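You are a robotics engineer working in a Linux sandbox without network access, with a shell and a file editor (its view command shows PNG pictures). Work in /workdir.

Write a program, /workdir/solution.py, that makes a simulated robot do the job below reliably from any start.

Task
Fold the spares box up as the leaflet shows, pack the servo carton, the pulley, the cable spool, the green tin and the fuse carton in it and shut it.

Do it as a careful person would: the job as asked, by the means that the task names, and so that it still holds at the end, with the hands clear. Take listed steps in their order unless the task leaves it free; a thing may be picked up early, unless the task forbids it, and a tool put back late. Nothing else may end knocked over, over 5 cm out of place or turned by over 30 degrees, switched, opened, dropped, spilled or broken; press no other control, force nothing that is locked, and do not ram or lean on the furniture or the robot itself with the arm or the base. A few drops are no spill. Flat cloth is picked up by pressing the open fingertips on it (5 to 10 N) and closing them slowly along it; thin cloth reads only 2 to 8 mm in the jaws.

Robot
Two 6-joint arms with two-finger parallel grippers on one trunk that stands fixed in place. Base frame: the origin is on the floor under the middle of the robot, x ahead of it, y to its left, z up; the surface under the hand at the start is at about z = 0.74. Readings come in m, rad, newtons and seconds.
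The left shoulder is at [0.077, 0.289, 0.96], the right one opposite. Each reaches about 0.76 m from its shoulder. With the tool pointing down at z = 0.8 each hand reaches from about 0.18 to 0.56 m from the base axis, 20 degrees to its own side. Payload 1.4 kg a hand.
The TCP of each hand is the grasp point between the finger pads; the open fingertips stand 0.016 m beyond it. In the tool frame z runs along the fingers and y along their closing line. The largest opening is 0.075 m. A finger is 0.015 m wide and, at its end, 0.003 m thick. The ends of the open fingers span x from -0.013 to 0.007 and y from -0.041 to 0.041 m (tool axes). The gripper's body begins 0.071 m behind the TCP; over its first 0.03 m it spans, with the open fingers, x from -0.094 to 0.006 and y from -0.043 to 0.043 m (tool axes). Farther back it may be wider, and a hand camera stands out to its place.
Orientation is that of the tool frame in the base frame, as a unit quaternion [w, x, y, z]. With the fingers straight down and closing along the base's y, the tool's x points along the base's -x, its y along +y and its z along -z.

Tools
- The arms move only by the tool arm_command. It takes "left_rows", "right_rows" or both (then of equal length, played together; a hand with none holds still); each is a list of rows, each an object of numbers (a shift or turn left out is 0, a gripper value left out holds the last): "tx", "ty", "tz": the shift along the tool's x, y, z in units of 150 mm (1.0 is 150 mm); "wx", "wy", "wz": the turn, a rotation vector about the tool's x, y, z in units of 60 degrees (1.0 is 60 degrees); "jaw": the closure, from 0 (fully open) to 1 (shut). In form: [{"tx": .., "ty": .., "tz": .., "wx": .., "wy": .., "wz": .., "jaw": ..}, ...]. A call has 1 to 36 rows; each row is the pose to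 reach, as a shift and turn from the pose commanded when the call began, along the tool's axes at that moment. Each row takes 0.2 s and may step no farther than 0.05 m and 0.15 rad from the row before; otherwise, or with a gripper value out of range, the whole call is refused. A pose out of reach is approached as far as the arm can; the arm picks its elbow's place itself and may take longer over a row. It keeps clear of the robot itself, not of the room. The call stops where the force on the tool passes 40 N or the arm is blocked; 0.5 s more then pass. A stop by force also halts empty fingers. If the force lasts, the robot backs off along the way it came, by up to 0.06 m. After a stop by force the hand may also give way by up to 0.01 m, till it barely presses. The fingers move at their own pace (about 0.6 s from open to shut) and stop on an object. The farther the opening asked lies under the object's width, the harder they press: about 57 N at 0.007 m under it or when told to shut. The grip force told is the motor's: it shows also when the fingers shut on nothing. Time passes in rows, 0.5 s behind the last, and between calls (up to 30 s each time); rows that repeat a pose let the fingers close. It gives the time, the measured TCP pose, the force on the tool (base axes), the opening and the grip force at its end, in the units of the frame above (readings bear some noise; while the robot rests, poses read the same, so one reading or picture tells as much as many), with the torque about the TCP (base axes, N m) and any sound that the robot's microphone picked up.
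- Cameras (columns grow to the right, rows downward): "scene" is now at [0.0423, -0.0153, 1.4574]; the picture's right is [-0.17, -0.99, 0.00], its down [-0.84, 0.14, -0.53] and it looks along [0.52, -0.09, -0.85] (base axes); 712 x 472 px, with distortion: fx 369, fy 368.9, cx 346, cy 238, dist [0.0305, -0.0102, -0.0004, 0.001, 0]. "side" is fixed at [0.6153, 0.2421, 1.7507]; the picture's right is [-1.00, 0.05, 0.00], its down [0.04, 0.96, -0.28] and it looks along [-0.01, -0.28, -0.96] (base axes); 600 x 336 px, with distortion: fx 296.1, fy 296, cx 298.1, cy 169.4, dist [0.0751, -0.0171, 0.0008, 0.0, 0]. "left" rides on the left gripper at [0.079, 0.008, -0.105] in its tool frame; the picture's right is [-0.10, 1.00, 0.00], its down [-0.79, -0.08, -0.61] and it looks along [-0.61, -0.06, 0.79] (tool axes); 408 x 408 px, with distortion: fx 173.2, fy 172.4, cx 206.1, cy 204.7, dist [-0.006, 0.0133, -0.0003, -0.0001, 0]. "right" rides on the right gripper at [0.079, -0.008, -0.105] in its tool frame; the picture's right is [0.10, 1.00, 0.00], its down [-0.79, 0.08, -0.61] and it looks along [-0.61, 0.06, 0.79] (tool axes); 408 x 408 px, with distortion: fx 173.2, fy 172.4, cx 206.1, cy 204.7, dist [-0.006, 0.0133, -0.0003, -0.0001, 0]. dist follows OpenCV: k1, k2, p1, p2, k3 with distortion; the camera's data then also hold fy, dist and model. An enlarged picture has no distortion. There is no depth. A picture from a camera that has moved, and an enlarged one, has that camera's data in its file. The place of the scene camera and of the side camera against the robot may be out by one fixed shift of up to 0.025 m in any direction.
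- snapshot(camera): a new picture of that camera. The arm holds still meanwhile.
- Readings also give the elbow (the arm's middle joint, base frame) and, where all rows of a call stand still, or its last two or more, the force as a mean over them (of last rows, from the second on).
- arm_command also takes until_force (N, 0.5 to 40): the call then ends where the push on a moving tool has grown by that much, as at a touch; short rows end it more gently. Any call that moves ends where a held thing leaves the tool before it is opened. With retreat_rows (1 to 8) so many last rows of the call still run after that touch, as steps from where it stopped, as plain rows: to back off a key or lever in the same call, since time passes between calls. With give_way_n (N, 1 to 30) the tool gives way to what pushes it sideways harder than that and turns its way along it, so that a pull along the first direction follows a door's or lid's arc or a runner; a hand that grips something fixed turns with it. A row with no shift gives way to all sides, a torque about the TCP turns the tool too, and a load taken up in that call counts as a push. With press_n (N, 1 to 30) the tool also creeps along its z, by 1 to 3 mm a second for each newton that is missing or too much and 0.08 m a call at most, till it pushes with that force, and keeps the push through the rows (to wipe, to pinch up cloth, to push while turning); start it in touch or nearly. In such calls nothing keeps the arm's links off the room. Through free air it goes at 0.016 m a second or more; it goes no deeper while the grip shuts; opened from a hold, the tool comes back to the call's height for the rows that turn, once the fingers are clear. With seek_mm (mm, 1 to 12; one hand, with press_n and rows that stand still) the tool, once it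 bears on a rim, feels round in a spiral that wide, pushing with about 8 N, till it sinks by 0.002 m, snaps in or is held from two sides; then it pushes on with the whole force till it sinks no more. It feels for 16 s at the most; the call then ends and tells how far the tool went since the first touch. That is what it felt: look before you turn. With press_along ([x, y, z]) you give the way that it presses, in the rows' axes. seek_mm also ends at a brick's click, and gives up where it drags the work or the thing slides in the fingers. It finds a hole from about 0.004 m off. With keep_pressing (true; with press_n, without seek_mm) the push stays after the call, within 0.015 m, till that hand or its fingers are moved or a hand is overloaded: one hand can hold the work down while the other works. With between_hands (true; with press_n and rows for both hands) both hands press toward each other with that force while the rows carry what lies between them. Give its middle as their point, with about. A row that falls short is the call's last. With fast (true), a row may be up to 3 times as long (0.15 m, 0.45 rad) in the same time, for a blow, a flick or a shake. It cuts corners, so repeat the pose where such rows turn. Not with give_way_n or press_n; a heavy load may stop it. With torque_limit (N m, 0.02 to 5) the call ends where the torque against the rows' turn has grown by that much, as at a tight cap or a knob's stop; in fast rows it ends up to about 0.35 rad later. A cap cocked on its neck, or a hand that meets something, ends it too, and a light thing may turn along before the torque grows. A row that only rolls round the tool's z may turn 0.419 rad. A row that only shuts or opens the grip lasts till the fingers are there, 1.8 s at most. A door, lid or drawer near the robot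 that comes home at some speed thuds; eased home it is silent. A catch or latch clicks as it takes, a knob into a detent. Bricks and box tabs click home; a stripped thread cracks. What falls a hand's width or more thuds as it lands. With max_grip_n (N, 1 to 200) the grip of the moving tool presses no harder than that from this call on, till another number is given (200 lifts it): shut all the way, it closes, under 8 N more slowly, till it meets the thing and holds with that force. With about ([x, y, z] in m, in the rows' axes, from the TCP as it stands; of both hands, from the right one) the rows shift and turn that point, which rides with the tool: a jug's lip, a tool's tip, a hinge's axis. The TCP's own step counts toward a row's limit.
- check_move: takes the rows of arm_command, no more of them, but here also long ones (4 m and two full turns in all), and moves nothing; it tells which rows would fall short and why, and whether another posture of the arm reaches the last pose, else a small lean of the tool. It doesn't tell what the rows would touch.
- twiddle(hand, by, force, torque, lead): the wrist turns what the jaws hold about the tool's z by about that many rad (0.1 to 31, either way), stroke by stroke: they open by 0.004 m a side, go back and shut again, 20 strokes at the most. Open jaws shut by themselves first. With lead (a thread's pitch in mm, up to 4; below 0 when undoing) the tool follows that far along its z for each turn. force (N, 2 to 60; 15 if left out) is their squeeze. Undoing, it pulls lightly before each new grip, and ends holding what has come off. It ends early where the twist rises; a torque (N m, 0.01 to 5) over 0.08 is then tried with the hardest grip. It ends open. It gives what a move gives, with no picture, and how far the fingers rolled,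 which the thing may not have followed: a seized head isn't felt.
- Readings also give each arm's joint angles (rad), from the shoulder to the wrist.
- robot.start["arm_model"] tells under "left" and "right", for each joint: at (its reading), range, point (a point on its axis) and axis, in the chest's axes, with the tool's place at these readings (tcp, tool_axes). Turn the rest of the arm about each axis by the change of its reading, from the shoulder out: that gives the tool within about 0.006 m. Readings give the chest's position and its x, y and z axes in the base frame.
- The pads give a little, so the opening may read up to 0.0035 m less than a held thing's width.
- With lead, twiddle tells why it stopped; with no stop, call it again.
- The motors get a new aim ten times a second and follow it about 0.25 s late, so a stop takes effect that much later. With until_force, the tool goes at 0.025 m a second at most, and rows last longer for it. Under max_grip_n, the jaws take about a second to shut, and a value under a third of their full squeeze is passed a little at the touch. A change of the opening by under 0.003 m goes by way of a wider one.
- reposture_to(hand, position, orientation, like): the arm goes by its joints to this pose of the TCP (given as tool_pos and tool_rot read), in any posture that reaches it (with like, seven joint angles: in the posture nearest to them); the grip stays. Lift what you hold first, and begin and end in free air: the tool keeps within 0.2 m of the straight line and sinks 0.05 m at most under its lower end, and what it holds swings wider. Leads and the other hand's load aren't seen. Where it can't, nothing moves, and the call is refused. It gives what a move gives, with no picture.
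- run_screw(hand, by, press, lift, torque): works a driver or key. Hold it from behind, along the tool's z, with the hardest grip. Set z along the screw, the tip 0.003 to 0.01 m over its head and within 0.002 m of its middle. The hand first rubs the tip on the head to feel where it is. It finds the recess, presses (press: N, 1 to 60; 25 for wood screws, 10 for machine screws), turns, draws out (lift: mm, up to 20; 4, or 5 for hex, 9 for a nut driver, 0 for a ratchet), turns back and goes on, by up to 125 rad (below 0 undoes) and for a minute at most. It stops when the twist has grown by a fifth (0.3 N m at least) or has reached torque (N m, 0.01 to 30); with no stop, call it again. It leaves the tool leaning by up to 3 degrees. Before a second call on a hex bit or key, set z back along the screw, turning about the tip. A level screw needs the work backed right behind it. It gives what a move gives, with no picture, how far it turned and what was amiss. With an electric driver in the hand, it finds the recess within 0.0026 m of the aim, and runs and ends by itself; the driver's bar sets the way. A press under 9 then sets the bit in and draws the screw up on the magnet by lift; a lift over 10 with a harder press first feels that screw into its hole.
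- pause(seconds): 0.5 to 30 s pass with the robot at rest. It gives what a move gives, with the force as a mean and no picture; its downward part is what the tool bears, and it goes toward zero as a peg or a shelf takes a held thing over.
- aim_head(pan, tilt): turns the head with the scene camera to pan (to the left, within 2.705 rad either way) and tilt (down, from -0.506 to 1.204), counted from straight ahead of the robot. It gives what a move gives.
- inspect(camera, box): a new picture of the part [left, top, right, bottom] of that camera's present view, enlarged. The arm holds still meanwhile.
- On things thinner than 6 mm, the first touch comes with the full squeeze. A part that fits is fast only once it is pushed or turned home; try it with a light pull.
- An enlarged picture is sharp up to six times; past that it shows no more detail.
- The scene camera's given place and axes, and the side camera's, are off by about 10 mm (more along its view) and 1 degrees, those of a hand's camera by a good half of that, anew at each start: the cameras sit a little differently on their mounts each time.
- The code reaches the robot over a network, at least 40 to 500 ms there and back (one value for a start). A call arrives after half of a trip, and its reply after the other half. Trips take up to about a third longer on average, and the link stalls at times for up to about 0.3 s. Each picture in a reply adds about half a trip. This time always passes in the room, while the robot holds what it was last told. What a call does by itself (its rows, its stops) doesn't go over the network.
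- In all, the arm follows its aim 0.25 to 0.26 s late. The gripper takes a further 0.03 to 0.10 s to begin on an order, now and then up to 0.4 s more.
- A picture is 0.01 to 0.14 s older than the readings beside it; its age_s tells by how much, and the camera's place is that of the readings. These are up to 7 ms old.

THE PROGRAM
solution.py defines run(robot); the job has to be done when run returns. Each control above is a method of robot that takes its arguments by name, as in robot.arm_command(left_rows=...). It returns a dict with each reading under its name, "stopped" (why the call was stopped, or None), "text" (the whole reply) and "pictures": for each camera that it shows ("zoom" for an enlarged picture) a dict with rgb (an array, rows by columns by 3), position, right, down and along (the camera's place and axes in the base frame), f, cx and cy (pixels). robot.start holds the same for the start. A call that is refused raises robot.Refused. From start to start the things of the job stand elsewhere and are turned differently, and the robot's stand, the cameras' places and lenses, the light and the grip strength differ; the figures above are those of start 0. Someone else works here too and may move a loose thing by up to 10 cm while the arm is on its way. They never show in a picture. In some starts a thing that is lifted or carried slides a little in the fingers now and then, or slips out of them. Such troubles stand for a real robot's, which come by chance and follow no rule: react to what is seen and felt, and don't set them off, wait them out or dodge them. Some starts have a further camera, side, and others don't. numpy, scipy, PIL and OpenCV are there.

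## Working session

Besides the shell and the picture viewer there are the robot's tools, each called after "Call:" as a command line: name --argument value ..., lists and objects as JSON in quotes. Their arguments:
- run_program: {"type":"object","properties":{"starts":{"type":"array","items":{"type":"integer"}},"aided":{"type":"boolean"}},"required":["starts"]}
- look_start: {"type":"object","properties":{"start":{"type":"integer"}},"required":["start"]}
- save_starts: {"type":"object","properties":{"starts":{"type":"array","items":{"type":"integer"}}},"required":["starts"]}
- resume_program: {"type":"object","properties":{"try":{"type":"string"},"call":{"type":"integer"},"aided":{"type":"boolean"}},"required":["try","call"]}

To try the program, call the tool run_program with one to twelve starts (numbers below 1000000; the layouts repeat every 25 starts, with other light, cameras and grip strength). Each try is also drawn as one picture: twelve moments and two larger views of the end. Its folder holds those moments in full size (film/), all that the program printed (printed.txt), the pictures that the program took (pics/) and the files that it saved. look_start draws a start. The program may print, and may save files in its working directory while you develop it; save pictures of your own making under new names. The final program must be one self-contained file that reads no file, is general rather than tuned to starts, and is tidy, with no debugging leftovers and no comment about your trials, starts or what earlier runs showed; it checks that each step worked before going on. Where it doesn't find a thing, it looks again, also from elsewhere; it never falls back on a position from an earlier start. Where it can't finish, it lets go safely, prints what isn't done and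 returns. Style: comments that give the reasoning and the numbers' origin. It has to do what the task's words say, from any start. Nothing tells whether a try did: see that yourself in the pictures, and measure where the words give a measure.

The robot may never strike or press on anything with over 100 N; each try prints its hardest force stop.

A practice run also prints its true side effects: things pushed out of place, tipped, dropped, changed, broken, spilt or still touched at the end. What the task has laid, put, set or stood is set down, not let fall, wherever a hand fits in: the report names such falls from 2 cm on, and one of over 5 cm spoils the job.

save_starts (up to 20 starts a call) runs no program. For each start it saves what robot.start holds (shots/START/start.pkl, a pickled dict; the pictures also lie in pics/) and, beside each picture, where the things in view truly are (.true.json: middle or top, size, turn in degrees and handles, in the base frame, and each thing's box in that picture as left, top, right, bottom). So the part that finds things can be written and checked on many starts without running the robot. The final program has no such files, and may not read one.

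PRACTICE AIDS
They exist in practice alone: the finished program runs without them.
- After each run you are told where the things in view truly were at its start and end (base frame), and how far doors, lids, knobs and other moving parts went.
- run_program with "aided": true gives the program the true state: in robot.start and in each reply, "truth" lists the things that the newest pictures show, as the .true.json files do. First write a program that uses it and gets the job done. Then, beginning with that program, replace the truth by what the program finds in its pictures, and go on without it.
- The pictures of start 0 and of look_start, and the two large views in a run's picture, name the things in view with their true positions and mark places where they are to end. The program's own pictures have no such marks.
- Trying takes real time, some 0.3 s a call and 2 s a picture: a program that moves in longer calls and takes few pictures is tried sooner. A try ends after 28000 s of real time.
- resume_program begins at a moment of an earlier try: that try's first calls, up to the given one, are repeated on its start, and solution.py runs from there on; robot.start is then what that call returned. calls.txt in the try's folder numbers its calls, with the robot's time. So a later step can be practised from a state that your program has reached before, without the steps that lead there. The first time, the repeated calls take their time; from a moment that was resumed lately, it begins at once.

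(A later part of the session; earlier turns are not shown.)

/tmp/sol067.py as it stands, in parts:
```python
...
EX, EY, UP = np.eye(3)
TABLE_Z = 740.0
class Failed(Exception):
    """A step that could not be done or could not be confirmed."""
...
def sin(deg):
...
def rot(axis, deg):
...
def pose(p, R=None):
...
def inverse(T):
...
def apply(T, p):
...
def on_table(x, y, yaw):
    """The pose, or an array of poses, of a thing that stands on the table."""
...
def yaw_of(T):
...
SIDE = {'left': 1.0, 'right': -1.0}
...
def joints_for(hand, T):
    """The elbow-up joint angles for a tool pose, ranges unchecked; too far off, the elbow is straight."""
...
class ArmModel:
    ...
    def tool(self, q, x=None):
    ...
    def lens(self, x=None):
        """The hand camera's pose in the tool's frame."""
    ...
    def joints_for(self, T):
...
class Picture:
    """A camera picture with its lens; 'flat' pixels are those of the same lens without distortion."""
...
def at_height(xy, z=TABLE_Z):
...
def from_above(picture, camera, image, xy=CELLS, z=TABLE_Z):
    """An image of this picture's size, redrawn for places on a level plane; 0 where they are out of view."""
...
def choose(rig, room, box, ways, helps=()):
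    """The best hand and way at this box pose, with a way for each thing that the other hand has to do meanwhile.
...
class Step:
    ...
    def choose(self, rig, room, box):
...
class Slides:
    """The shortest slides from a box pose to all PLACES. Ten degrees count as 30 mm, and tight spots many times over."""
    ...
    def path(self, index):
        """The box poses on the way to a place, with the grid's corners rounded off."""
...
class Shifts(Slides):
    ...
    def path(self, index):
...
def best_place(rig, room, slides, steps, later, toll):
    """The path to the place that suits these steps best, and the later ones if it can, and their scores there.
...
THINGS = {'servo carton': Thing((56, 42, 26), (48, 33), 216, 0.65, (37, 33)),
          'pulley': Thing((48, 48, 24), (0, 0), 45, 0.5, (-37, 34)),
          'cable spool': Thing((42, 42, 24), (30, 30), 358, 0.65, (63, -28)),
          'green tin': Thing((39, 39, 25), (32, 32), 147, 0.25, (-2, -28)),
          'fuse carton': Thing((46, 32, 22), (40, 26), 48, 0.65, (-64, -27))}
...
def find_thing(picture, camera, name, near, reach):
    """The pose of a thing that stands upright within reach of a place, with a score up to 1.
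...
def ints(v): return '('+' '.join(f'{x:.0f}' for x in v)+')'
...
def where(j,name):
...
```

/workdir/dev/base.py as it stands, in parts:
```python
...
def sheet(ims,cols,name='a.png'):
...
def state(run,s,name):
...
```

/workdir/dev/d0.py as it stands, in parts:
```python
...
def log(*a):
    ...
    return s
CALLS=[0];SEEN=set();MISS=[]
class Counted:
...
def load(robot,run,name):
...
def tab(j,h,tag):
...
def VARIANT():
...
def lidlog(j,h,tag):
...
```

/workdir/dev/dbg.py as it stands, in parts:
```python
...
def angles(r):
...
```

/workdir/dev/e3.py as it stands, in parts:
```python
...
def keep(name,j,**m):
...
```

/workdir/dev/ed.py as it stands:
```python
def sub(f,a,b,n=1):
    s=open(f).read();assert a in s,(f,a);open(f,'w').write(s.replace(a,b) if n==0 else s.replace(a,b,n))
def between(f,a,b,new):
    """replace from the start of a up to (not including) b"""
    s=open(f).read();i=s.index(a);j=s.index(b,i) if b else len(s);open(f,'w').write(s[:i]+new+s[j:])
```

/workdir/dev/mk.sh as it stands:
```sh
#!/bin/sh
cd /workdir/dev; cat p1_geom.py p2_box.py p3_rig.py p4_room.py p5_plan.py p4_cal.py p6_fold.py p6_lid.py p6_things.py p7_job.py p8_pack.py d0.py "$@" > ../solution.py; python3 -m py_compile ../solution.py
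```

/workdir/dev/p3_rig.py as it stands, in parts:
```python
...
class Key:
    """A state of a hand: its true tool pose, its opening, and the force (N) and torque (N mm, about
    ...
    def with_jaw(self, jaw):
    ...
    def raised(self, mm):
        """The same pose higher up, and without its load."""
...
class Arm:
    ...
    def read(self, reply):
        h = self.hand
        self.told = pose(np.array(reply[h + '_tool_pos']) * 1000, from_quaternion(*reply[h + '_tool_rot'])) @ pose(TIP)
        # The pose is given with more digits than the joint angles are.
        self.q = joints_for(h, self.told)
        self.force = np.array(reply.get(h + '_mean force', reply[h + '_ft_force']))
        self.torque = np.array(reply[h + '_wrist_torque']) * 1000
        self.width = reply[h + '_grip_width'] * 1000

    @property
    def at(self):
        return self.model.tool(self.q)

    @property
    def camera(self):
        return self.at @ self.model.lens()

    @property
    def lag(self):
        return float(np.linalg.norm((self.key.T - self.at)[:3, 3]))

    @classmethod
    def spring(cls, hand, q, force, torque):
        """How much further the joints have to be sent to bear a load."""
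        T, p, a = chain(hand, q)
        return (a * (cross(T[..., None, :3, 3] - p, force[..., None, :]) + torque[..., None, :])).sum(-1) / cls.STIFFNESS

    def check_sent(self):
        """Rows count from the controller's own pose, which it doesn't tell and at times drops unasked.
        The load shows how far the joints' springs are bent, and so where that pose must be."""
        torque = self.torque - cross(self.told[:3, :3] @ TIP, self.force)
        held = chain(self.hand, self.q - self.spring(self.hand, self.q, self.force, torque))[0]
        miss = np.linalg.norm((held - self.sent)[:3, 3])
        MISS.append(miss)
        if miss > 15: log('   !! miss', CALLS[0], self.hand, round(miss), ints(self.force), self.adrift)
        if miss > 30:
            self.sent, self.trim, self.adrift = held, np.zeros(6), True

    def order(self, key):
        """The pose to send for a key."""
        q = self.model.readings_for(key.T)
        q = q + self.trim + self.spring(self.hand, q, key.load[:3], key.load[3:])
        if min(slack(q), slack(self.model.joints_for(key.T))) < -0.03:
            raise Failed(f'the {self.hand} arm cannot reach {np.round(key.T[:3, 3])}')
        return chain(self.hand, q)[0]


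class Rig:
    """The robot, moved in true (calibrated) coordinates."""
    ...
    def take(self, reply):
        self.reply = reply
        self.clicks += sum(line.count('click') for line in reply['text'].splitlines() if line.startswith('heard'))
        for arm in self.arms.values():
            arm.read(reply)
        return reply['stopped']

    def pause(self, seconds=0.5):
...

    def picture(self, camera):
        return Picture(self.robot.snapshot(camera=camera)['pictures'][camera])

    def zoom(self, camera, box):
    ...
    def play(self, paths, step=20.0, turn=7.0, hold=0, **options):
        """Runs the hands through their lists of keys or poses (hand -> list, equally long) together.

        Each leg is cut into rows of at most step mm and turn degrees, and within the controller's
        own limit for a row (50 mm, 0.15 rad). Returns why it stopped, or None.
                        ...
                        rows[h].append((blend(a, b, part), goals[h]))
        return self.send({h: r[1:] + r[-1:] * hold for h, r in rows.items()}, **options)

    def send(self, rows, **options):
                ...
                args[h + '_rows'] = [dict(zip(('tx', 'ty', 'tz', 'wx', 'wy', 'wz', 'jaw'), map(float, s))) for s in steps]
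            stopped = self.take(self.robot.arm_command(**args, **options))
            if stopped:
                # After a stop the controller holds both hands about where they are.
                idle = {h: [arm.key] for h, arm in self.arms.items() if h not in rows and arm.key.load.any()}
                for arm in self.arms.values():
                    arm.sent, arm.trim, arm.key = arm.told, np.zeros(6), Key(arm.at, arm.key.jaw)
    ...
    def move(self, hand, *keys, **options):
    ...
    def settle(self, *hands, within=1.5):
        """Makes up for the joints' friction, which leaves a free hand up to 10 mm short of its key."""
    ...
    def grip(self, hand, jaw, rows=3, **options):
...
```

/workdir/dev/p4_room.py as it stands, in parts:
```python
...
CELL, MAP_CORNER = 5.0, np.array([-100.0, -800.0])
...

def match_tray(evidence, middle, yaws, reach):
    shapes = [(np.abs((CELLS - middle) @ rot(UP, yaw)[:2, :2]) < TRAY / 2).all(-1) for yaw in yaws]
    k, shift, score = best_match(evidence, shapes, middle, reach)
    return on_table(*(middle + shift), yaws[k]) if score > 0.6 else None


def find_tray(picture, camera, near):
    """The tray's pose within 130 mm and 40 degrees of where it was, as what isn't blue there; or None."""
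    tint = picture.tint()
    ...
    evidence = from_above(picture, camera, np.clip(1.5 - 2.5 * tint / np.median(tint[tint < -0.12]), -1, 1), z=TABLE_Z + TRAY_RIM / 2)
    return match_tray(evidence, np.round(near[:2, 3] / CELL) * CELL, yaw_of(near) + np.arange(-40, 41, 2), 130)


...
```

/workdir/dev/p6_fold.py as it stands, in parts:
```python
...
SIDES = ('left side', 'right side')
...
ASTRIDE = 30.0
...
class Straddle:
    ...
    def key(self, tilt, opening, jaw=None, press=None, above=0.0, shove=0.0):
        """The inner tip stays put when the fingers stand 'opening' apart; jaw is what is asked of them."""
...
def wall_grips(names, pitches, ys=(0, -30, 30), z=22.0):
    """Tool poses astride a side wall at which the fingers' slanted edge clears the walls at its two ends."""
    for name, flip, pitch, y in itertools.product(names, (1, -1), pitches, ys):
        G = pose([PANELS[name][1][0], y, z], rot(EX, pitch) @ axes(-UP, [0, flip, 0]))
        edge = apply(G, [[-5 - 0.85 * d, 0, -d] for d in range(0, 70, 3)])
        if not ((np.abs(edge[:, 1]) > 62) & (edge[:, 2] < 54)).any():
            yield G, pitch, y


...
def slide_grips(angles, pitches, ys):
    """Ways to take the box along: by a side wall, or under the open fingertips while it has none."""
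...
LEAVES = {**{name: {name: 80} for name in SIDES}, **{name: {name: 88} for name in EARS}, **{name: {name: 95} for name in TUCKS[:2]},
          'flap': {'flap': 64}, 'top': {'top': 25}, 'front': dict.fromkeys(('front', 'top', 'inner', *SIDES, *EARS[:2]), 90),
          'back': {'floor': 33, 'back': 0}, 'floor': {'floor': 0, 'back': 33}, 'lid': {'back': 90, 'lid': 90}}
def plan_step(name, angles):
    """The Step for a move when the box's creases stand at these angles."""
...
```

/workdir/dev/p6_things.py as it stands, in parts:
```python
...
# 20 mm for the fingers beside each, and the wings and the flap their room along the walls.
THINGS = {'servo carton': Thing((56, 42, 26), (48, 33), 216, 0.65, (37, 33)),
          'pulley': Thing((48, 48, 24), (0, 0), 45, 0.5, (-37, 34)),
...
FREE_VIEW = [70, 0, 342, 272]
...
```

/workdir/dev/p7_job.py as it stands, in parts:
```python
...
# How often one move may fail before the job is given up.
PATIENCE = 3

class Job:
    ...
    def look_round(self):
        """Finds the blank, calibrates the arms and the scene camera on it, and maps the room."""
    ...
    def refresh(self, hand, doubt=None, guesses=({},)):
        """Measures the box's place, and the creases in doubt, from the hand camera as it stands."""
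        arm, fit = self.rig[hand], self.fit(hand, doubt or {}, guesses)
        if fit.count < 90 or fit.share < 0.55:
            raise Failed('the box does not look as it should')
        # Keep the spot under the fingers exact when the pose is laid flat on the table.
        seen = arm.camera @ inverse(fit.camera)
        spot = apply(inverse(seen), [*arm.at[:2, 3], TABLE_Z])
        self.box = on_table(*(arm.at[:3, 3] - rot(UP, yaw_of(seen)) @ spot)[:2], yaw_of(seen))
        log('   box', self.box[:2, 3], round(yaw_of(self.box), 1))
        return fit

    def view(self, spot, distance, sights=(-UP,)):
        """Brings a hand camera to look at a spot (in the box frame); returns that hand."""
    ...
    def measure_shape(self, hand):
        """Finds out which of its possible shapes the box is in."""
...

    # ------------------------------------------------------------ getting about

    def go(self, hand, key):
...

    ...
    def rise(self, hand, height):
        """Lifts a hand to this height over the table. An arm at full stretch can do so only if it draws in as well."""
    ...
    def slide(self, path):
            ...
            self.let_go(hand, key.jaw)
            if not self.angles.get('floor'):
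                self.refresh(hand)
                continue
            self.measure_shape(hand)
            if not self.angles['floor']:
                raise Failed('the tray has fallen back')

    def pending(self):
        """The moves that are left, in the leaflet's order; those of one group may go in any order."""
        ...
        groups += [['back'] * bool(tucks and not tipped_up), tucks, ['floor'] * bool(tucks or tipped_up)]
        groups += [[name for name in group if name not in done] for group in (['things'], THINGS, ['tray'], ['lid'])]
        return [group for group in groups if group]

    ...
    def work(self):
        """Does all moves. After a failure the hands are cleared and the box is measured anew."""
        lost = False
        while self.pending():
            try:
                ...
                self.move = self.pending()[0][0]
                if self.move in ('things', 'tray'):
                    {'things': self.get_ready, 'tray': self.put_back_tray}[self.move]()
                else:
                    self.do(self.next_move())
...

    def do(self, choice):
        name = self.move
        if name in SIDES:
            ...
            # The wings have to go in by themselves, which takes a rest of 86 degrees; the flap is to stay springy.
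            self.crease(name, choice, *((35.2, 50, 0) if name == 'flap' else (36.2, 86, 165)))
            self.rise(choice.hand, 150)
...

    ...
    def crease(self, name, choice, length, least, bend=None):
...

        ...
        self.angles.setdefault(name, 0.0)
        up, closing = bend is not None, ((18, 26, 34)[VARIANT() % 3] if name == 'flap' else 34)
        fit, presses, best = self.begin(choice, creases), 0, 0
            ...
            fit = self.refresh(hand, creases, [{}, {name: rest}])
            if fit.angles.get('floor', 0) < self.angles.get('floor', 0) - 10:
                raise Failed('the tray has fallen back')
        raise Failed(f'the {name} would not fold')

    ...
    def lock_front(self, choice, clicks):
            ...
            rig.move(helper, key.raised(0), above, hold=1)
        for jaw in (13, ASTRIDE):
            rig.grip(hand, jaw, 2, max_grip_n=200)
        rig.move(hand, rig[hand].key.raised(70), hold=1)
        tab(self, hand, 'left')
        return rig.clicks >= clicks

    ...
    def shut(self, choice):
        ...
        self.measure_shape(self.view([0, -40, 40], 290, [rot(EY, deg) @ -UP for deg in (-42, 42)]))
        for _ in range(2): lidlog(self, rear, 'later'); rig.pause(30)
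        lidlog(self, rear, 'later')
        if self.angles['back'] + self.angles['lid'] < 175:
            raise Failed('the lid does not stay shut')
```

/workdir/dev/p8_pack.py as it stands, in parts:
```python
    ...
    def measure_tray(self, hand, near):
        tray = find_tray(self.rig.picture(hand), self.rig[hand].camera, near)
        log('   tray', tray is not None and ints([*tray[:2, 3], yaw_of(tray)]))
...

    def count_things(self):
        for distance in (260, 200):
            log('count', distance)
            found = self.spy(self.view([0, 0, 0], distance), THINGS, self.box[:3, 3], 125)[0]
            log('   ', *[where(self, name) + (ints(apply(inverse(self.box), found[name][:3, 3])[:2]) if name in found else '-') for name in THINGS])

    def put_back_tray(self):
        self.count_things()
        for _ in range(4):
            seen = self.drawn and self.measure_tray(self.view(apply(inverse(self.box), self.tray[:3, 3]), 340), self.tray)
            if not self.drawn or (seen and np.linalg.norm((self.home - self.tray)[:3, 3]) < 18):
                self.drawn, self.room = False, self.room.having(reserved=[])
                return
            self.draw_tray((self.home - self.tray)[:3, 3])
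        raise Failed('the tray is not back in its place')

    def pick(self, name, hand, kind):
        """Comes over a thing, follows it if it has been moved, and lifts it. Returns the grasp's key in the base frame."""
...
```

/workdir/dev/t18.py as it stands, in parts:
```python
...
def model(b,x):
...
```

```bash
cd /workdir/dev; cat > /tmp/e.py <<'EOF'
from ed import *
# --- resync
between('p3_rig.py','    def check_sent(self):','    def order(self, key):','''    @property
    def astray(self):
        """Whether the controller has dropped the pose that it was sent, which it may do without a word:
        a hand that bears nothing is then much further from that pose than friction would leave it."""
        off = np.linalg.norm((self.sent - self.told)[:3, 3])
        if not self.key.load.any() and np.linalg.norm(self.force) < 7: MISS.append(off)
        return not self.key.load.any() and np.linalg.norm(self.force) < 7 and off > 35

''')
sub('p3_rig.py','''        for arm in self.arms.values():
            arm.check_sent()

    def picture''','''
    def picture''')
sub('p3_rig.py','''            for arm in self.arms.values():
                arm.check_sent()
''','')
sub('p3_rig.py','''        return self.send({h: r[1:] + r[-1:] * hold for h, r in rows.items()}, **options)
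''','''        stopped = self.send({h: r[1:] + r[-1:] * hold for h, r in rows.items()}, **options)
        astray = [h for h in paths if hold and not stopped and self[h].astray]
        for arm in map(self.arms.get, astray):
            log('   !! astray', CALLS[0], arm.hand, ints((arm.sent - arm.told)[:3, 3]), ints(arm.force))
            arm.sent, arm.trim, arm.key, arm.adrift = arm.told, np.zeros(6), Key(arm.at, arm.key.jaw), True
        return self.play({h: [rows[h][-1][1]] for h in astray}) if astray else stopped
''')
# --- wall grips
sub('p6_fold.py','''    """Tool poses astride a side wall at which the fingers' slanted edge clears the walls at its two ends."""''',
'''    """Tool poses astride a side wall at which the hand's slanted edge clears the floor and the walls at its two ends."""''')
sub('p6_fold.py','''        edge = apply(G, [[-5 - 0.85 * d, 0, -d] for d in range(0, 70, 3)])
        if not ((np.abs(edge[:, 1]) > 62) & (edge[:, 2] < 54)).any():''','''        edge = apply(G, [[-5 - min(0.85 * d, 93) if d < 84 else -98, 0, -d] for d in range(0, 120, 3)])
        if (edge[:, 2] > np.where(np.abs(edge[:, 1]) > 62, 54, 8)).all():''')
sub('p6_fold.py','[[-5 - min(0.85 * d, 93) if d < 84 else -98, 0, -d]','[[-5 - 0.85 * d if d < 84 else -98, 0, -d]')
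# --- tray falls
sub('p7_job.py','''            if fit.angles.get('floor', 0) < self.angles.get('floor', 0) - 10:
                raise Failed('the tray has fallen back')
''','''            if fit.angles.get('floor', 0) < self.angles.get('floor', 0) - 10:
                self.check_tipped(hand)
''')
sub('p7_job.py','''            if not self.angles.get('floor'):
                self.refresh(hand)
                continue
            self.measure_shape(hand)
            if not self.angles['floor']:
                raise Failed('the tray has fallen back')
''','''            (self.check_tipped if self.angles.get('floor') else self.refresh)(hand)
''')
sub('p7_job.py','''    # ------------------------------------------------------------ getting about
''','''    def check_tipped(self, hand):
        self.measure_shape(hand)
        if not self.angles['floor']:
            raise Failed('the tray has fallen back')

    # ------------------------------------------------------------ getting about
''')
# --- look from higher up
sub('p7_job.py','''        arm, fit = self.rig[hand], self.fit(hand, doubt or {}, guesses)
        if fit.count < 90 or fit.share < 0.55:
            raise Failed('the box does not look as it should')
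        # Keep the spot under the fingers exact when the pose is laid flat on the table.
        seen = arm.camera @ inverse(fit.camera)
        spot = apply(inverse(seen), [*arm.at[:2, 3], TABLE_Z])
        self.box = on_table(*(arm.at[:3, 3] - rot(UP, yaw_of(seen)) @ spot)[:2], yaw_of(seen))
        log('   box', self.box[:2, 3], round(yaw_of(self.box), 1))
        return fit
''','''        arm, key, fit = self.rig[hand], self.rig[hand].key, self.fit(hand, doubt or {}, guesses)
        # From close by, little of the outline may stand out against the table; from higher up there is more.
        if not fit.good:
            self.rise(hand, arm.at[2, 3] - TABLE_Z + 90)
            fit = self.fit(hand, doubt or {}, guesses)
            if not fit.good:
                raise Failed('the box does not look as it should')
        # Keep the spot under the fingers exact when the pose is laid flat on the table.
        seen = arm.camera @ inverse(fit.camera)
        spot = apply(inverse(seen), [*arm.at[:2, 3], TABLE_Z])
        self.box = on_table(*(arm.at[:3, 3] - rot(UP, yaw_of(seen)) @ spot)[:2], yaw_of(seen))
        log('   box', self.box[:2, 3], round(yaw_of(self.box), 1))
        if arm.key is not key:
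            self.rig.move(hand, key, hold=1)
        return fit
''')
sub('p7_job.py',"((18, 26, 34)[VARIANT() % 3] if name == 'flap' else 34)","22 if name == 'flap' else 34")
sub('p7_job.py',"(35.2, 50, 0)","(35.2, 47, 0)")
sub('p6_fold.py',"'flap': {'flap': 64}","'flap': {'flap': 56}")
# --- wall top
sub('p7_job.py','''        for jaw in (13, ASTRIDE):
            rig.grip(hand, jaw, 2, max_grip_n=200)
        rig.move(hand, rig[hand].key.raised(70), hold=1)
        tab(self, hand, 'left')
''','''        rig.grip(hand, 0, 4, max_grip_n=20)
        above = Key(rig[hand].at).raised(TABLE_Z + 62 - rig[hand].at[2, 3])
        for jaw in (13, ASTRIDE):
            rig.grip(hand, jaw, 2, max_grip_n=200)
        rig.move(hand, above.with_jaw(ASTRIDE), hold=1)
        if rig.clicks >= clicks:
            # The tabs click while the wall top still slopes by 10 degrees. The squeeze has shown just where
            # the wall is, so the same fingers can press on the top's inner edge till it is level.
            above = Key(pose(2.5 * self.box[:3, 1]) @ above.T, 0)
            top = above.raised(5 * abs(sin(shape[2])) - 14)
            rig.move(hand, *[above] * 4, hold=1)
            rig.settle(hand)
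            rig.move(hand, top.raised(2), *[Key(top.T, 0, -force * UP) for force in (5, 10, 15)], step=4, hold=8)
            tab(self, hand, 'LEVEL')
            rig.move(hand, top, above)
        rig.move(hand, above.raised(25), hold=1)
        tab(self, hand, 'left')
''')
sub('p4_room.py','''def match_tray(evidence, middle, yaws, reach):''','''def match_tray(evidence, middle, yaws, reach, least=0.6):''')
sub('p4_room.py','if score > 0.6 else None','if score > least else None')
sub('p4_room.py','''def find_tray(picture, camera, near):
    """The tray's pose within 130 mm and 40 degrees of where it was, as what isn't blue there; or None."""''','''def find_tray(picture, camera, near, table):
    """The tray's pose within 130 mm and 40 degrees of where it was, as what isn't blue there; or None.

    A part that overhangs the table cannot be told from the floor, so it is left out.
    """''')
sub('p4_room.py','''    return match_tray(evidence, np.round(near[:2, 3] / CELL) * CELL, yaw_of(near) + np.arange(-40, 41, 2), 130)''',
'''    return match_tray(evidence * table, np.round(near[:2, 3] / CELL) * CELL, yaw_of(near) + np.arange(-40, 41, 2), 130, 0.45)''')
sub('p8_pack.py','self.rig[hand].camera, near)','self.rig[hand].camera, near, self.room.support > 10)')
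EOF
PYTHONPATH=. python3 /tmp/e.py; grep -n "^class Fit" -A16 p2_box.py; grep -n "Fit" p*.py | head; cat t27.py | head -30
```

```text
195:class Fit:
196-    """The result of fit_box: camera (in the box frame), angles, their covariance and the support."""
197-
198-    def __init__(self, camera, angles, free, cov, count, share):
199-        self.camera, self.angles, self.cov, self.count, self.share = camera, angles, cov, count, share
200-        self.doubt = {name: math.degrees(math.sqrt(cov[6 + i, 6 + i])) for i, name in enumerate(free)}
201-
202-
203-def fit_box(picture, camera, cov, angles=None, doubt=None, widest=8.0):
204-    """Lays the box model over the line where card meets table in a picture.
205-
206-    camera is the guessed camera pose in the box frame and cov its covariance; angles are the
207-    guessed creases, of which those in doubt (name -> degrees) are fitted too. The search narrows
208-    from 'widest' pixels to half a pixel, with Cauchy weights against stray edges.
209-    """
210-    angles, doubt = dict(angles or {}), doubt or {}
211-    free, names = list(doubt), list(PANELS)
p2_box.py:195:class Fit:
p2_box.py:265:    return Fit(camera, angles, free, np.linalg.inv(information), count, share)
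p4_cal.py:54:    """Fits both arms' models and the blank's place (x, y, yaw) to all views; returns that place.
p4_cal.py:56:    views holds (hand, joint readings, Fit); tips maps a hand to (zoom, pixels, opening).
p4_cal.py:115:    """The Fit of the flat blank in a picture from a camera that isn't calibrated, or None."""
p4_cal.py:126:    """Fits both arms' models; returns the blank's pose as the calibrated arms see it.
__name__='x'
exec(open('/workdir/dev/t26.py').read())
t0=time.time();c=0;RES={}
for s,n,p,cam,P,full in cases():
    o=[]
    for k in (N if n=='over' else [n]):
        if k not in P: continue
        near=P['spares tray'][:3,3] if n=='over' and 'spares tray' in P else P[k][:3,3]
        T_,sc=find_thing(p,cam,k,near,200 if n=='over' else 110);c+=1
        d=(T_-P[k])[:2,3]
        # best score elsewhere: paint the thing out
        q=Picture.__new__(Picture);q.__dict__.update(p.__dict__);q.rgb=p.rgb.copy()
        uv=p.pixels(apply(inverse(cam),apply(T_,np.c_[loop(76,True),np.full(24,24.)])));cv2.fillConvexPoly(q.rgb,uv.astype(np.int32),(60,60,60))
        s2=find_thing(q,cam,k,near,240)[1]
        RES.setdefault(k,[]).append((sc,s2,np.linalg.norm(d)))
for k,v in RES.items(): v=np.array(v);print(k,np.sort(v[:,0])[:4]*100,np.sort(v[:,1])[-4:]*100,v[:,2].max())
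print((time.time()-t0)/c/2)
```

```bash
cd /workdir/dev; cat > /tmp/e.py <<'EOF'
from ed import *
sub('p2_box.py','''for i, name in enumerate(free)}
''','''for i, name in enumerate(free)}
        self.good = count >= 90 and share >= 0.55
''')
EOF
PYTHONPATH=. python3 /tmp/e.py; head -c 1500 t26.py; sed -n '/^class Picture/,/def tint/p' p*.py | head -40; cat /workdir/runs/070_start3/pics/670_left.json | head -c 500
```

```text
exec(open('/workdir/dev/base.py').read())
N=['servo carton','pulley','cable spool','green tin','fuse carton'];H=dict(zip(N,(26,24,24,25,22)))
def cases():
    for s in (0,1,2,3,4,5,7,8,9,10,11,12,13):
        d=os.path.dirname(glob.glob(f'/workdir/runs/05[23]_start{s}/tray.pkl')[-1])
        A,_,m=pickle.load(open(d+'/cal.pkl','rb'));off=m['B']@inverse(true_box({'truth':m['truth']}))
        r,z,cam=pickle.load(open(d+'/tray.pkl','rb'));t=truth_of(r)
        P={n:off@on_table(*np.array(t[n]['centre'][:2])*1000,t[n]['yaw']) for n in N+['spares tray'] if n in t}
        yield s,'over',Picture(z['pictures']['zoom']),cam,P,Picture(r['pictures'][list(r['pictures'])[0]])
        if os.path.exists(d+'/hover.pkl'):
            for n,z,cam,at in pickle.load(open(d+'/hover.pkl','rb')): yield s,n,Picture(z['pictures']['zoom']),cam,P,None
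if __name__=='__main__':
    rows={n:[] for n in N}
    for s,n,p,cam,P,_ in cases():
        if n=='over': continue
        g=np.stack(np.mgrid[-45:45:0.5,-45:45:0.5],-1);xy=apply(P[n],at_height(g,0))[...,:2]
        im=from_above(p,cam,p.rgb,xy,744+H[n])[...,::-1].copy();im[::20,::20]=(255,0,255);rows[n].append(im)
    print({n:len(v) for n,v in rows.items()})
    sheet([ (v+[v[0]*0]*8)[k] for v in rows.values() for k in range(8)],8)
class Picture:
    """A camera picture with its lens; 'flat' pixels are those of the same lens without distortion."""

    def __init__(self, data):
        self.rgb = data['rgb']
        self.size = self.rgb.shape[1::-1]
        self.f = np.array([data['f'], data.get('fy', data['f'])], float)
        self.centre = np.array([data['cx'], data['cy']], float)
        self.K = np.array([[self.f[0], 0, self.centre[0]], [0, self.f[1], self.centre[1]], [0, 0, 1]])
        self.dist = np.array(data.get('dist', np.zeros(5)), float)
        u, _, v = np.linalg.svd(np.column_stack([data['right'], data['down'], data['along']]))
        self.told = pose(np.array(data['position']) * 1000, u @ v)
        self.found_rim, self.hidden = None, np.zeros(self.rgb.shape[:2], np.uint8)

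    def hide(self, X):
        """Leaves out all within 7 pixels of the outline of these points, given in the camera's frame."""
        hull = cv2.convexHull(np.clip(self.pixels(X), -2000, 2000).round().astype(np.int32))
        cv2.polylines(cv2.fillConvexPoly(self.hidden, hull, 1), [hull], True, 1, 14)

    def flat(self, X):
        """Flat pixels of points given in the camera's frame."""
        return X[..., :2] / np.maximum(X[..., 2:], 1.0) * self.f + self.centre

    def pixels(self, X):
        """True pixels of points given in the camera's frame."""
        p = X[..., :2] / np.maximum(X[..., 2:], 1.0)
        x, y = p[..., 0], p[..., 1]
        r2 = np.minimum(x * x + y * y, 3.0)
        k1, k2, p1, p2 = self.dist[:4]
        g = 1 + k1 * r2 + k2 * r2 * r2
        p = np.stack([x * g + 2 * p1 * x * y + p2 * (r2 + 2 * x * x), y * g + p1 * (r2 + 2 * y * y) + 2 * p2 * x * y], -1)
        return p * self.f + self.centre

    def flatten(self, uv):
        return cv2.undistortPoints(np.array(uv, float).reshape(-1, 1, 2), self.K, self.dist, P=self.K)[:, 0]

    def tint(self):
{"position": [0.4582, 0.1326, 1.0763], "right": [-0.9947, 0.101, 0.0233], "down": [0.1032, 0.9456, 0.3085], "along": [0.0091, 0.3092, -0.9509], "f": 173.2, "cx": 206.1, "cy": 204.7, "fy": 172.4, "dist": [-0.006, 0.0133, -0.0003, -0.0001, 0], "model": "radial", "age_s": 0.089}
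```

```bash
cd /workdir/dev; cat > t33.py <<'EOF'
exec(open('/workdir/dev/base.py').read())
def pic(run,n):
    f=f'/workdir/runs/{run}/pics/{n}';d=json.load(open(f+'.json'));d['rgb']=cv2.imread(f+'.png')[...,::-1].copy();return Picture(d)
def cam(g,h,p):
    a=g[h];return a.model.tool(joints_for(h,p.told@inverse(a.model.mount)))@a.model.lens()
if __name__=='__main__':
  for s,n,near in((3,'670_left',(466,92,45)),(3,'693_left',(466,92,45)),(0,'532_left',(520,170,177))):
    j,g=state(70,s,'things');p=pic(f'070_start{s}',n);print(ints([*j.tray[:2,3],yaw_of(j.tray)]))
    bm=best_match
    def best_match(*a):
        r=bm(*a);print('score',round(r[2],2));return r
    T_=find_tray(p,cam(g,'left',p),j.tray,j.room.support>10);best_match=bm
    print(T_ is not None and ints([*T_[:2,3],yaw_of(T_)]))
  # count pictures: the two zooms before the last tray pictures
  for s in (0,3,5,7,12,13,20,22):
    j,g=state(70,s,'tray');d=f'070_start{s}'
    Z=sorted((int(os.path.basename(f).split('_')[0]) for f in glob.glob(f'/workdir/runs/{d}/pics/*_zoom.json')))
    L=open(f'/workdir/runs/{d}/calls.txt').read().splitlines()
    ins=[int(l.split()[0]) for l in L if 'inspect' in l];last=int(re.search(r'saved tray after call (\d+)',open(f'/workdir/runs/{d}/log.txt').read())[1])
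    k=max(i for i,c in enumerate(ins) if c<=last)
    for z in Z[k-1:k+1]:
        p=pic(d,f'{z}_zoom');o=[]
        h=min(SIDE,key=lambda h:0 if os.path.exists(f'/workdir/runs/{d}/pics/{z}_zoom.json') and json.load(open(f'/workdir/runs/{d}/pics/{z}_zoom.json')).get('camera')==h else 1)
        best=None
        for h in SIDE:
            try: c=cam(g,h,p)
            except Exception as e: continue
            r=[find_thing(p,c,n,(j.box@j.packed[n])[:3,3],22) for n in THINGS]
            if best is None or sum(x[1] for x in r)>best[0]: best=sum(x[1] for x in r),r,c
        _,r,c=best
        wrong=[max(find_thing(p,c,n,apply(j.box,[*q,0]),22)[1] for q in [t.cell for m,t in THINGS.items() if m!=n]+[(0,170)]) for n in THINGS]
        print(s,[round(x[1],2) for x in r],'off',[round(float(np.linalg.norm((x[0]-j.box@j.packed[n])[:2,3]))) for x,n in zip(r,THINGS)],'wrong',[round(w,2) for w in wrong])
EOF
python3 t33.py
```

```text
(420 -10 45)
score 0.64
(475 85 45)
(420 -10 45)
score 0.63
(475 85 45)
(538 174 175)
score 0.6
(540 180 175)
0 [0.97, 0.95, 0.99, 0.84, 0.83] off [3, 3, 2, 5, 0] wrong [0.07, 0.23, 0.01, 0.0, 0.13]
0 [0.69, 0.89, 0.37, 0.97, 0.99] off [6, 3, 3, 5, 2] wrong [0.13, 0.13, 0.0, -0.0, 0.25]
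3 [0.48, 0.95, 0.98, 0.87, 0.98] off [4, 2, 4, 3, 5] wrong [0.01, 0.22, 0.01, -0.07, 0.28]
3 [0.62, 0.95, 0.99, 0.93, 1.0] off [3, 3, 3, 3, 5] wrong [0.15, 0.06, 0.02, 0.0, 0.27]
5 [0.33, 0.94, 0.98, 0.83, 0.98] off [4, 1, 2, 1, 4] wrong [0.06, 0.17, 0.01, -0.06, 0.3]
5 [0.51, 0.94, 0.99, 0.94, 1.0] off [5, 2, 2, 1, 4] wrong [0.09, 0.27, 0.01, 0.0, 0.27]
7 [0.41, 0.95, 0.98, 0.61, 0.98] off [3, 17, 4, 13, 3] wrong [-0.01, 0.23, 0.0, -0.05, 0.31]
7 [0.66, 0.95, 0.99, 0.71, 0.99] off [3, 17, 4, 13, 4] wrong [0.09, 0.27, 0.01, -0.06, 0.24]
12 [0.97, 0.93, 0.97, 0.78, 0.96] off [1, 2, 2, 2, 3] wrong [0.02, 0.31, 0.0, 0.0, 0.18]
12 [0.28, 0.93, 0.58, 0.95, 1.0] off [2, 3, 1, 3, 2] wrong [0.04, 0.25, 0.02, -0.05, 0.31]
13 [0.6, 0.94, 0.96, 0.8, 0.98] off [1, 3, 5, 2, 3] wrong [0.11, 0.13, 0.0, 0.0, 0.22]
13 [0.77, 0.94, 0.99, 0.92, 0.99] off [1, 4, 5, 2, 3] wrong [0.03, 0.1, 0.02, 0.0, 0.21]
20 [0.48, 0.89, 0.97, 0.83, 0.98] off [2, 2, 4, 6, 5] wrong [-0.02, 0.2, 0.01, -0.06, 0.25]
20 [0.66, 0.89, 0.98, 0.9, 1.0] off [1, 1, 3, 5, 3] wrong [0.16, 0.22, 0.02, -0.07, 0.21]
22 [0.79, 0.97, 0.99, 0.75, 0.9] off [5, 2, 5, 4, 4] wrong [0.04, 0.2, 0.01, 0.0, 0.23]
22 [0.26, 0.94, 0.38, 0.95, 0.99] off [5, 3, 3, 3, 2] wrong [0.05, 0.24, 0.01, 0.0, 0.35]
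```

```bash
cd /workdir/dev; cat > /tmp/e.py <<'EOF'
from ed import *
sub('p6_things.py','216, 0.65,','216, 0.38,')
between('p8_pack.py','    def count_things(self):','    def put_back_tray(self):','''    def count_things(self):
        """Looks into the box. What isn't where it was put has to be looked for and packed again."""
        missing = list(THINGS)
        for distance in (260, 200, 320):
            hand = self.view([0, 0, 0], distance)
            self.refresh(hand)
            camera, picture = self.rig[hand].camera, self.rig.zoom(hand, FREE_VIEW)
            # Bare card and the other things score 0.35 at most.
            missing = [name for name in missing if find_thing(picture, camera, name, (self.box @ self.packed[name])[:3, 3], 22)[1] < 0.42]
            log('count', distance, missing)
            if not missing:
                return
        self.packed = {name: T for name, T in self.packed.items() if name not in missing}
        self.done -= {'things', *missing}
        raise Failed(f'the {missing[0]} is not in the box')

''')
sub('p8_pack.py','''        self.count_things()
''','')
sub('p7_job.py',"(['things'], THINGS, ['tray'], ['lid'])","(['things'], THINGS, ['count'], ['tray'], ['lid'])")
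sub('p7_job.py','''                if self.move in ('things', 'tray'):
                    {'things': self.get_ready, 'tray': self.put_back_tray}[self.move]()
''','''                if self.move in chores:
                    chores[self.move]()
''')
sub('p7_job.py','''        lost = False
        while self.pending():''','''        lost, chores = False, {'things': self.get_ready, 'count': self.count_things, 'tray': self.put_back_tray}
        while self.pending():''')
sub('p7_job.py','PATIENCE = 3','PATIENCE = 5')
sub('p7_job.py','''        for _ in range(2): lidlog(self, rear, 'later'); rig.pause(30)
        lidlog(self, rear, 'later')
''','')
sub('p7_job.py','''    def do(self, choice):
''','''    def withdraw(self):
        """Leaves the place in order, however far the job has got."""
        for tidy in (self.clear, self.put_back_tray, self.clear) if self.room else ():
            try:
                tidy()
            except Failed as failure:
                print(f'While clearing up, {failure}.')

    def do(self, choice):
''')
sub('p3_rig.py','''            stopped = self.take(self.robot.arm_command(**args, **options))
''','''            try:
                stopped = self.take(self.robot.arm_command(**args, **options))
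            except self.robot.Refused as refusal:
                raise Failed(f'a move was refused ({refusal})') from None
''')
EOF
PYTHONPATH=. python3 /tmp/e.py; python3 t33.py | tail -16 | awk '{print $1,$2,$(NF-4)}' | tr '\n' '|'; python3 t27.py | head -1; grep -n "def clear" -A14 p7_job.py | head -3; grep -n "def parked" -A5 p*.py
```

```text
0 [0.99, [0.06,|0 [0.82, [0.16,|3 [0.56, [0.02,|3 [0.68, [0.17,|5 [0.42, [0.06,|5 [0.62, [0.11,|7 [0.5, [-0.02,|7 [0.75, [0.07,|12 [0.99, [0.02,|12 [0.35, [0.05,|13 [0.72, [0.14,|13 [0.88, [0.04,|20 [0.6, [-0.03,|20 [0.75, [0.17,|22 [0.87, [0.05,|22 [0.33, [0.08,|servo carton [57.  74.9 81.5 85.8] [37.9 39.6 50.7 54. ] 8.431932158936588
181:    def clear(self):
182-        """Lets go of whatever the hands touch, lifts them off the work and parks them."""
183-        for hand, arm in self.rig.arms.items():
p5_plan.py:52:def parked(hand):
p5_plan.py-53-    """Beside the work, out of the scene camera's view of it and of the other hand's way."""
p5_plan.py-54-    return pose([250, 280, 960] if hand == 'left' else [230, -480, 970], axes(-UP, [-1, 0, 0]))
p5_plan.py-55-
p5_plan.py-56-
p5_plan.py-57-PARKED = {hand: arm_balls(hand, joints_for(hand, parked(hand)), 75) for hand in SIDE}
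```

```bash
cd /workdir/dev; cat > t34.py <<'EOF'
__name__='x'
exec(open('/workdir/dev/t33.py').read())
ims=[];CASES=[]
for s in (0,3,5,7,12,13,20,22):
    j,g=state(70,s,'tray');d=f'070_start{s}'
    Z=sorted((int(os.path.basename(f).split('_')[0]) for f in glob.glob(f'/workdir/runs/{d}/pics/*_zoom.json')))
    L=open(f'/workdir/runs/{d}/calls.txt').read().splitlines()
    ins=[int(l.split()[0]) for l in L if 'inspect' in l];last=int(re.search(r'saved tray after call (\d+)',open(f'/workdir/runs/{d}/log.txt').read())[1])
    k=max(i for i,c in enumerate(ins) if c<=last)
    for z in Z[k-1:k+1]:
        p=pic(d,f'{z}_zoom');n='servo carton'
        c=max((cam(g,h,p) for h in SIDE),key=lambda c:find_thing(p,c,'pulley',(j.box@j.packed['pulley'])[:3,3],22)[1]+find_thing(p,c,'fuse carton',(j.box@j.packed['fuse carton'])[:3,3],22)[1])
        T_,sc=find_thing(p,c,n,(j.box@j.packed[n])[:3,3],22)
        G=np.stack(np.mgrid[-40:40:0.6,-40:40:0.6],-1);xy=apply(T_,at_height(G,0))[...,:2]
        im=from_above(p,c,p.rgb,xy,744+26)[...,::-1].copy();cv2.putText(im,f'{sc:.2f}',(2,12),0,0.45,(0,255,255));ims.append(im)
sheet(ims,8)
EOF
python3 t34.py
```

```text
(no output)
```

View /workdir/dev/a.png

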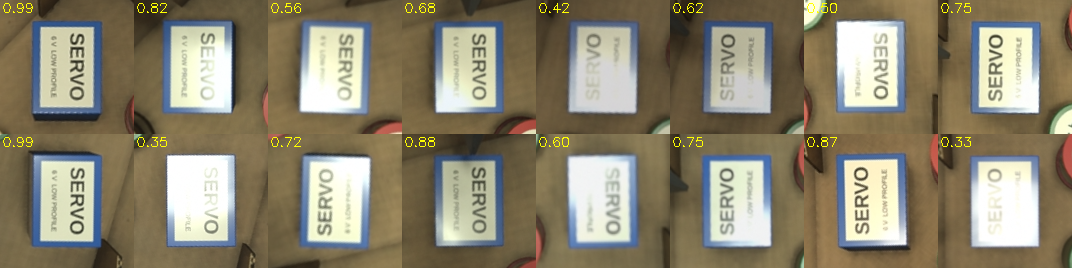

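```bash
cd /workdir/dev; cat > /tmp/e.py <<'EOF'
from ed import *
sub('p6_things.py','216, 0.38,','216, 0.65,')
sub('p8_pack.py','''        for distance in (260, 200, 320):
            hand = self.view([0, 0, 0], distance)
''','''        # Glare can wash out a glossy top, so each further look is from another slant.
        for slant, distance in ((0, 260), (25, 230), (-25, 230), (0, 190)):
            hand = self.view([0, 0, 0], distance, [rot(EY, slant) @ -UP])
''')
sub('d0.py',"SEEN=set();MISS=[]","SEEN=set();MISS=[0]")
EOF
PYTHONPATH=. python3 /tmp/e.py
cat > e2.py <<'EOF'
@guarded
def run(robot):
    j=Job(Rig(Counted(robot)))
    try:
        j.look_round();keep('cal',j)
        j.work()
        log('DONE')
    finally:
        log('miss',np.percentile(MISS,[50,90,99,100]))
        j.withdraw()
EOF
cat > t35.py <<'EOF'
exec(open('/workdir/dev/base.py').read())
print(len(list(wall_grips(SIDES,range(20,61,8)))),sorted({(p,y,int(np.sign(G[1,0]))) for G,p,y in wall_grips(SIDES,range(20,61,8))}))
print(sorted({(p,y,int(np.sign(G[1,0]))) for G,p,y in wall_grips(SIDES,(0,-15,15,-30,30,-42,42))}))
for s in (0,3,12,5):
    j,g=state(70,s,'front')
    for n,a in(('back',j.angles),('floor',{**j.angles,'floor':35,'back':0})):
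        st=plan_step(n,a);sl=Slides(g,j.room,j.box,j.angles,slide_grips(j.angles,(0,-30,30),(0,)))
        c=st.choose(g,j.room,j.box);print(s,n,c and round(c.score),best_place(g,j.room,sl,[st],[],0.004)[1])
EOF
python3 t35.py 2>&1 | grep -v '^place'; ./mk.sh e3.py e2.py
```

```text
38 [(20, -30, -1), (20, 0, -1), (20, 30, -1), (20, 30, 1), (28, -30, -1), (28, 0, -1), (28, 30, -1), (36, -30, -1), (36, 0, -1), (36, 30, -1), (44, -30, -1), (44, 0, -1), (44, 30, -1), (52, -30, -1), (52, 0, -1), (52, 30, -1), (60, -30, -1), (60, 0, -1), (60, 30, -1)]
[(-42, -30, 1), (-42, 0, 1), (-42, 30, 1), (-30, -30, 1), (-30, 0, 1), (-30, 30, 1), (-15, -30, -1), (-15, -30, 1), (-15, 0, -1), (-15, 0, 1), (-15, 30, 1), (0, -30, -1), (0, -30, 1), (0, 0, -1), (0, 0, 1), (0, 30, -1), (0, 30, 1), (15, -30, -1), (15, 0, -1), (15, 0, 1), (15, 30, -1), (15, 30, 1), (30, -30, -1), (30, 0, -1), (30, 30, -1), (42, -30, -1), (42, 0, -1), (42, 30, -1)]
0 back 11 [20.1]
0 floor 25 [24.9]
3 back 6 [20.1]
3 floor 25 [24.9]
12 back 16 [20.5]
12 floor 25 [24.9]
5 back 10 [20.1]
5 floor 25 [24.9]
```

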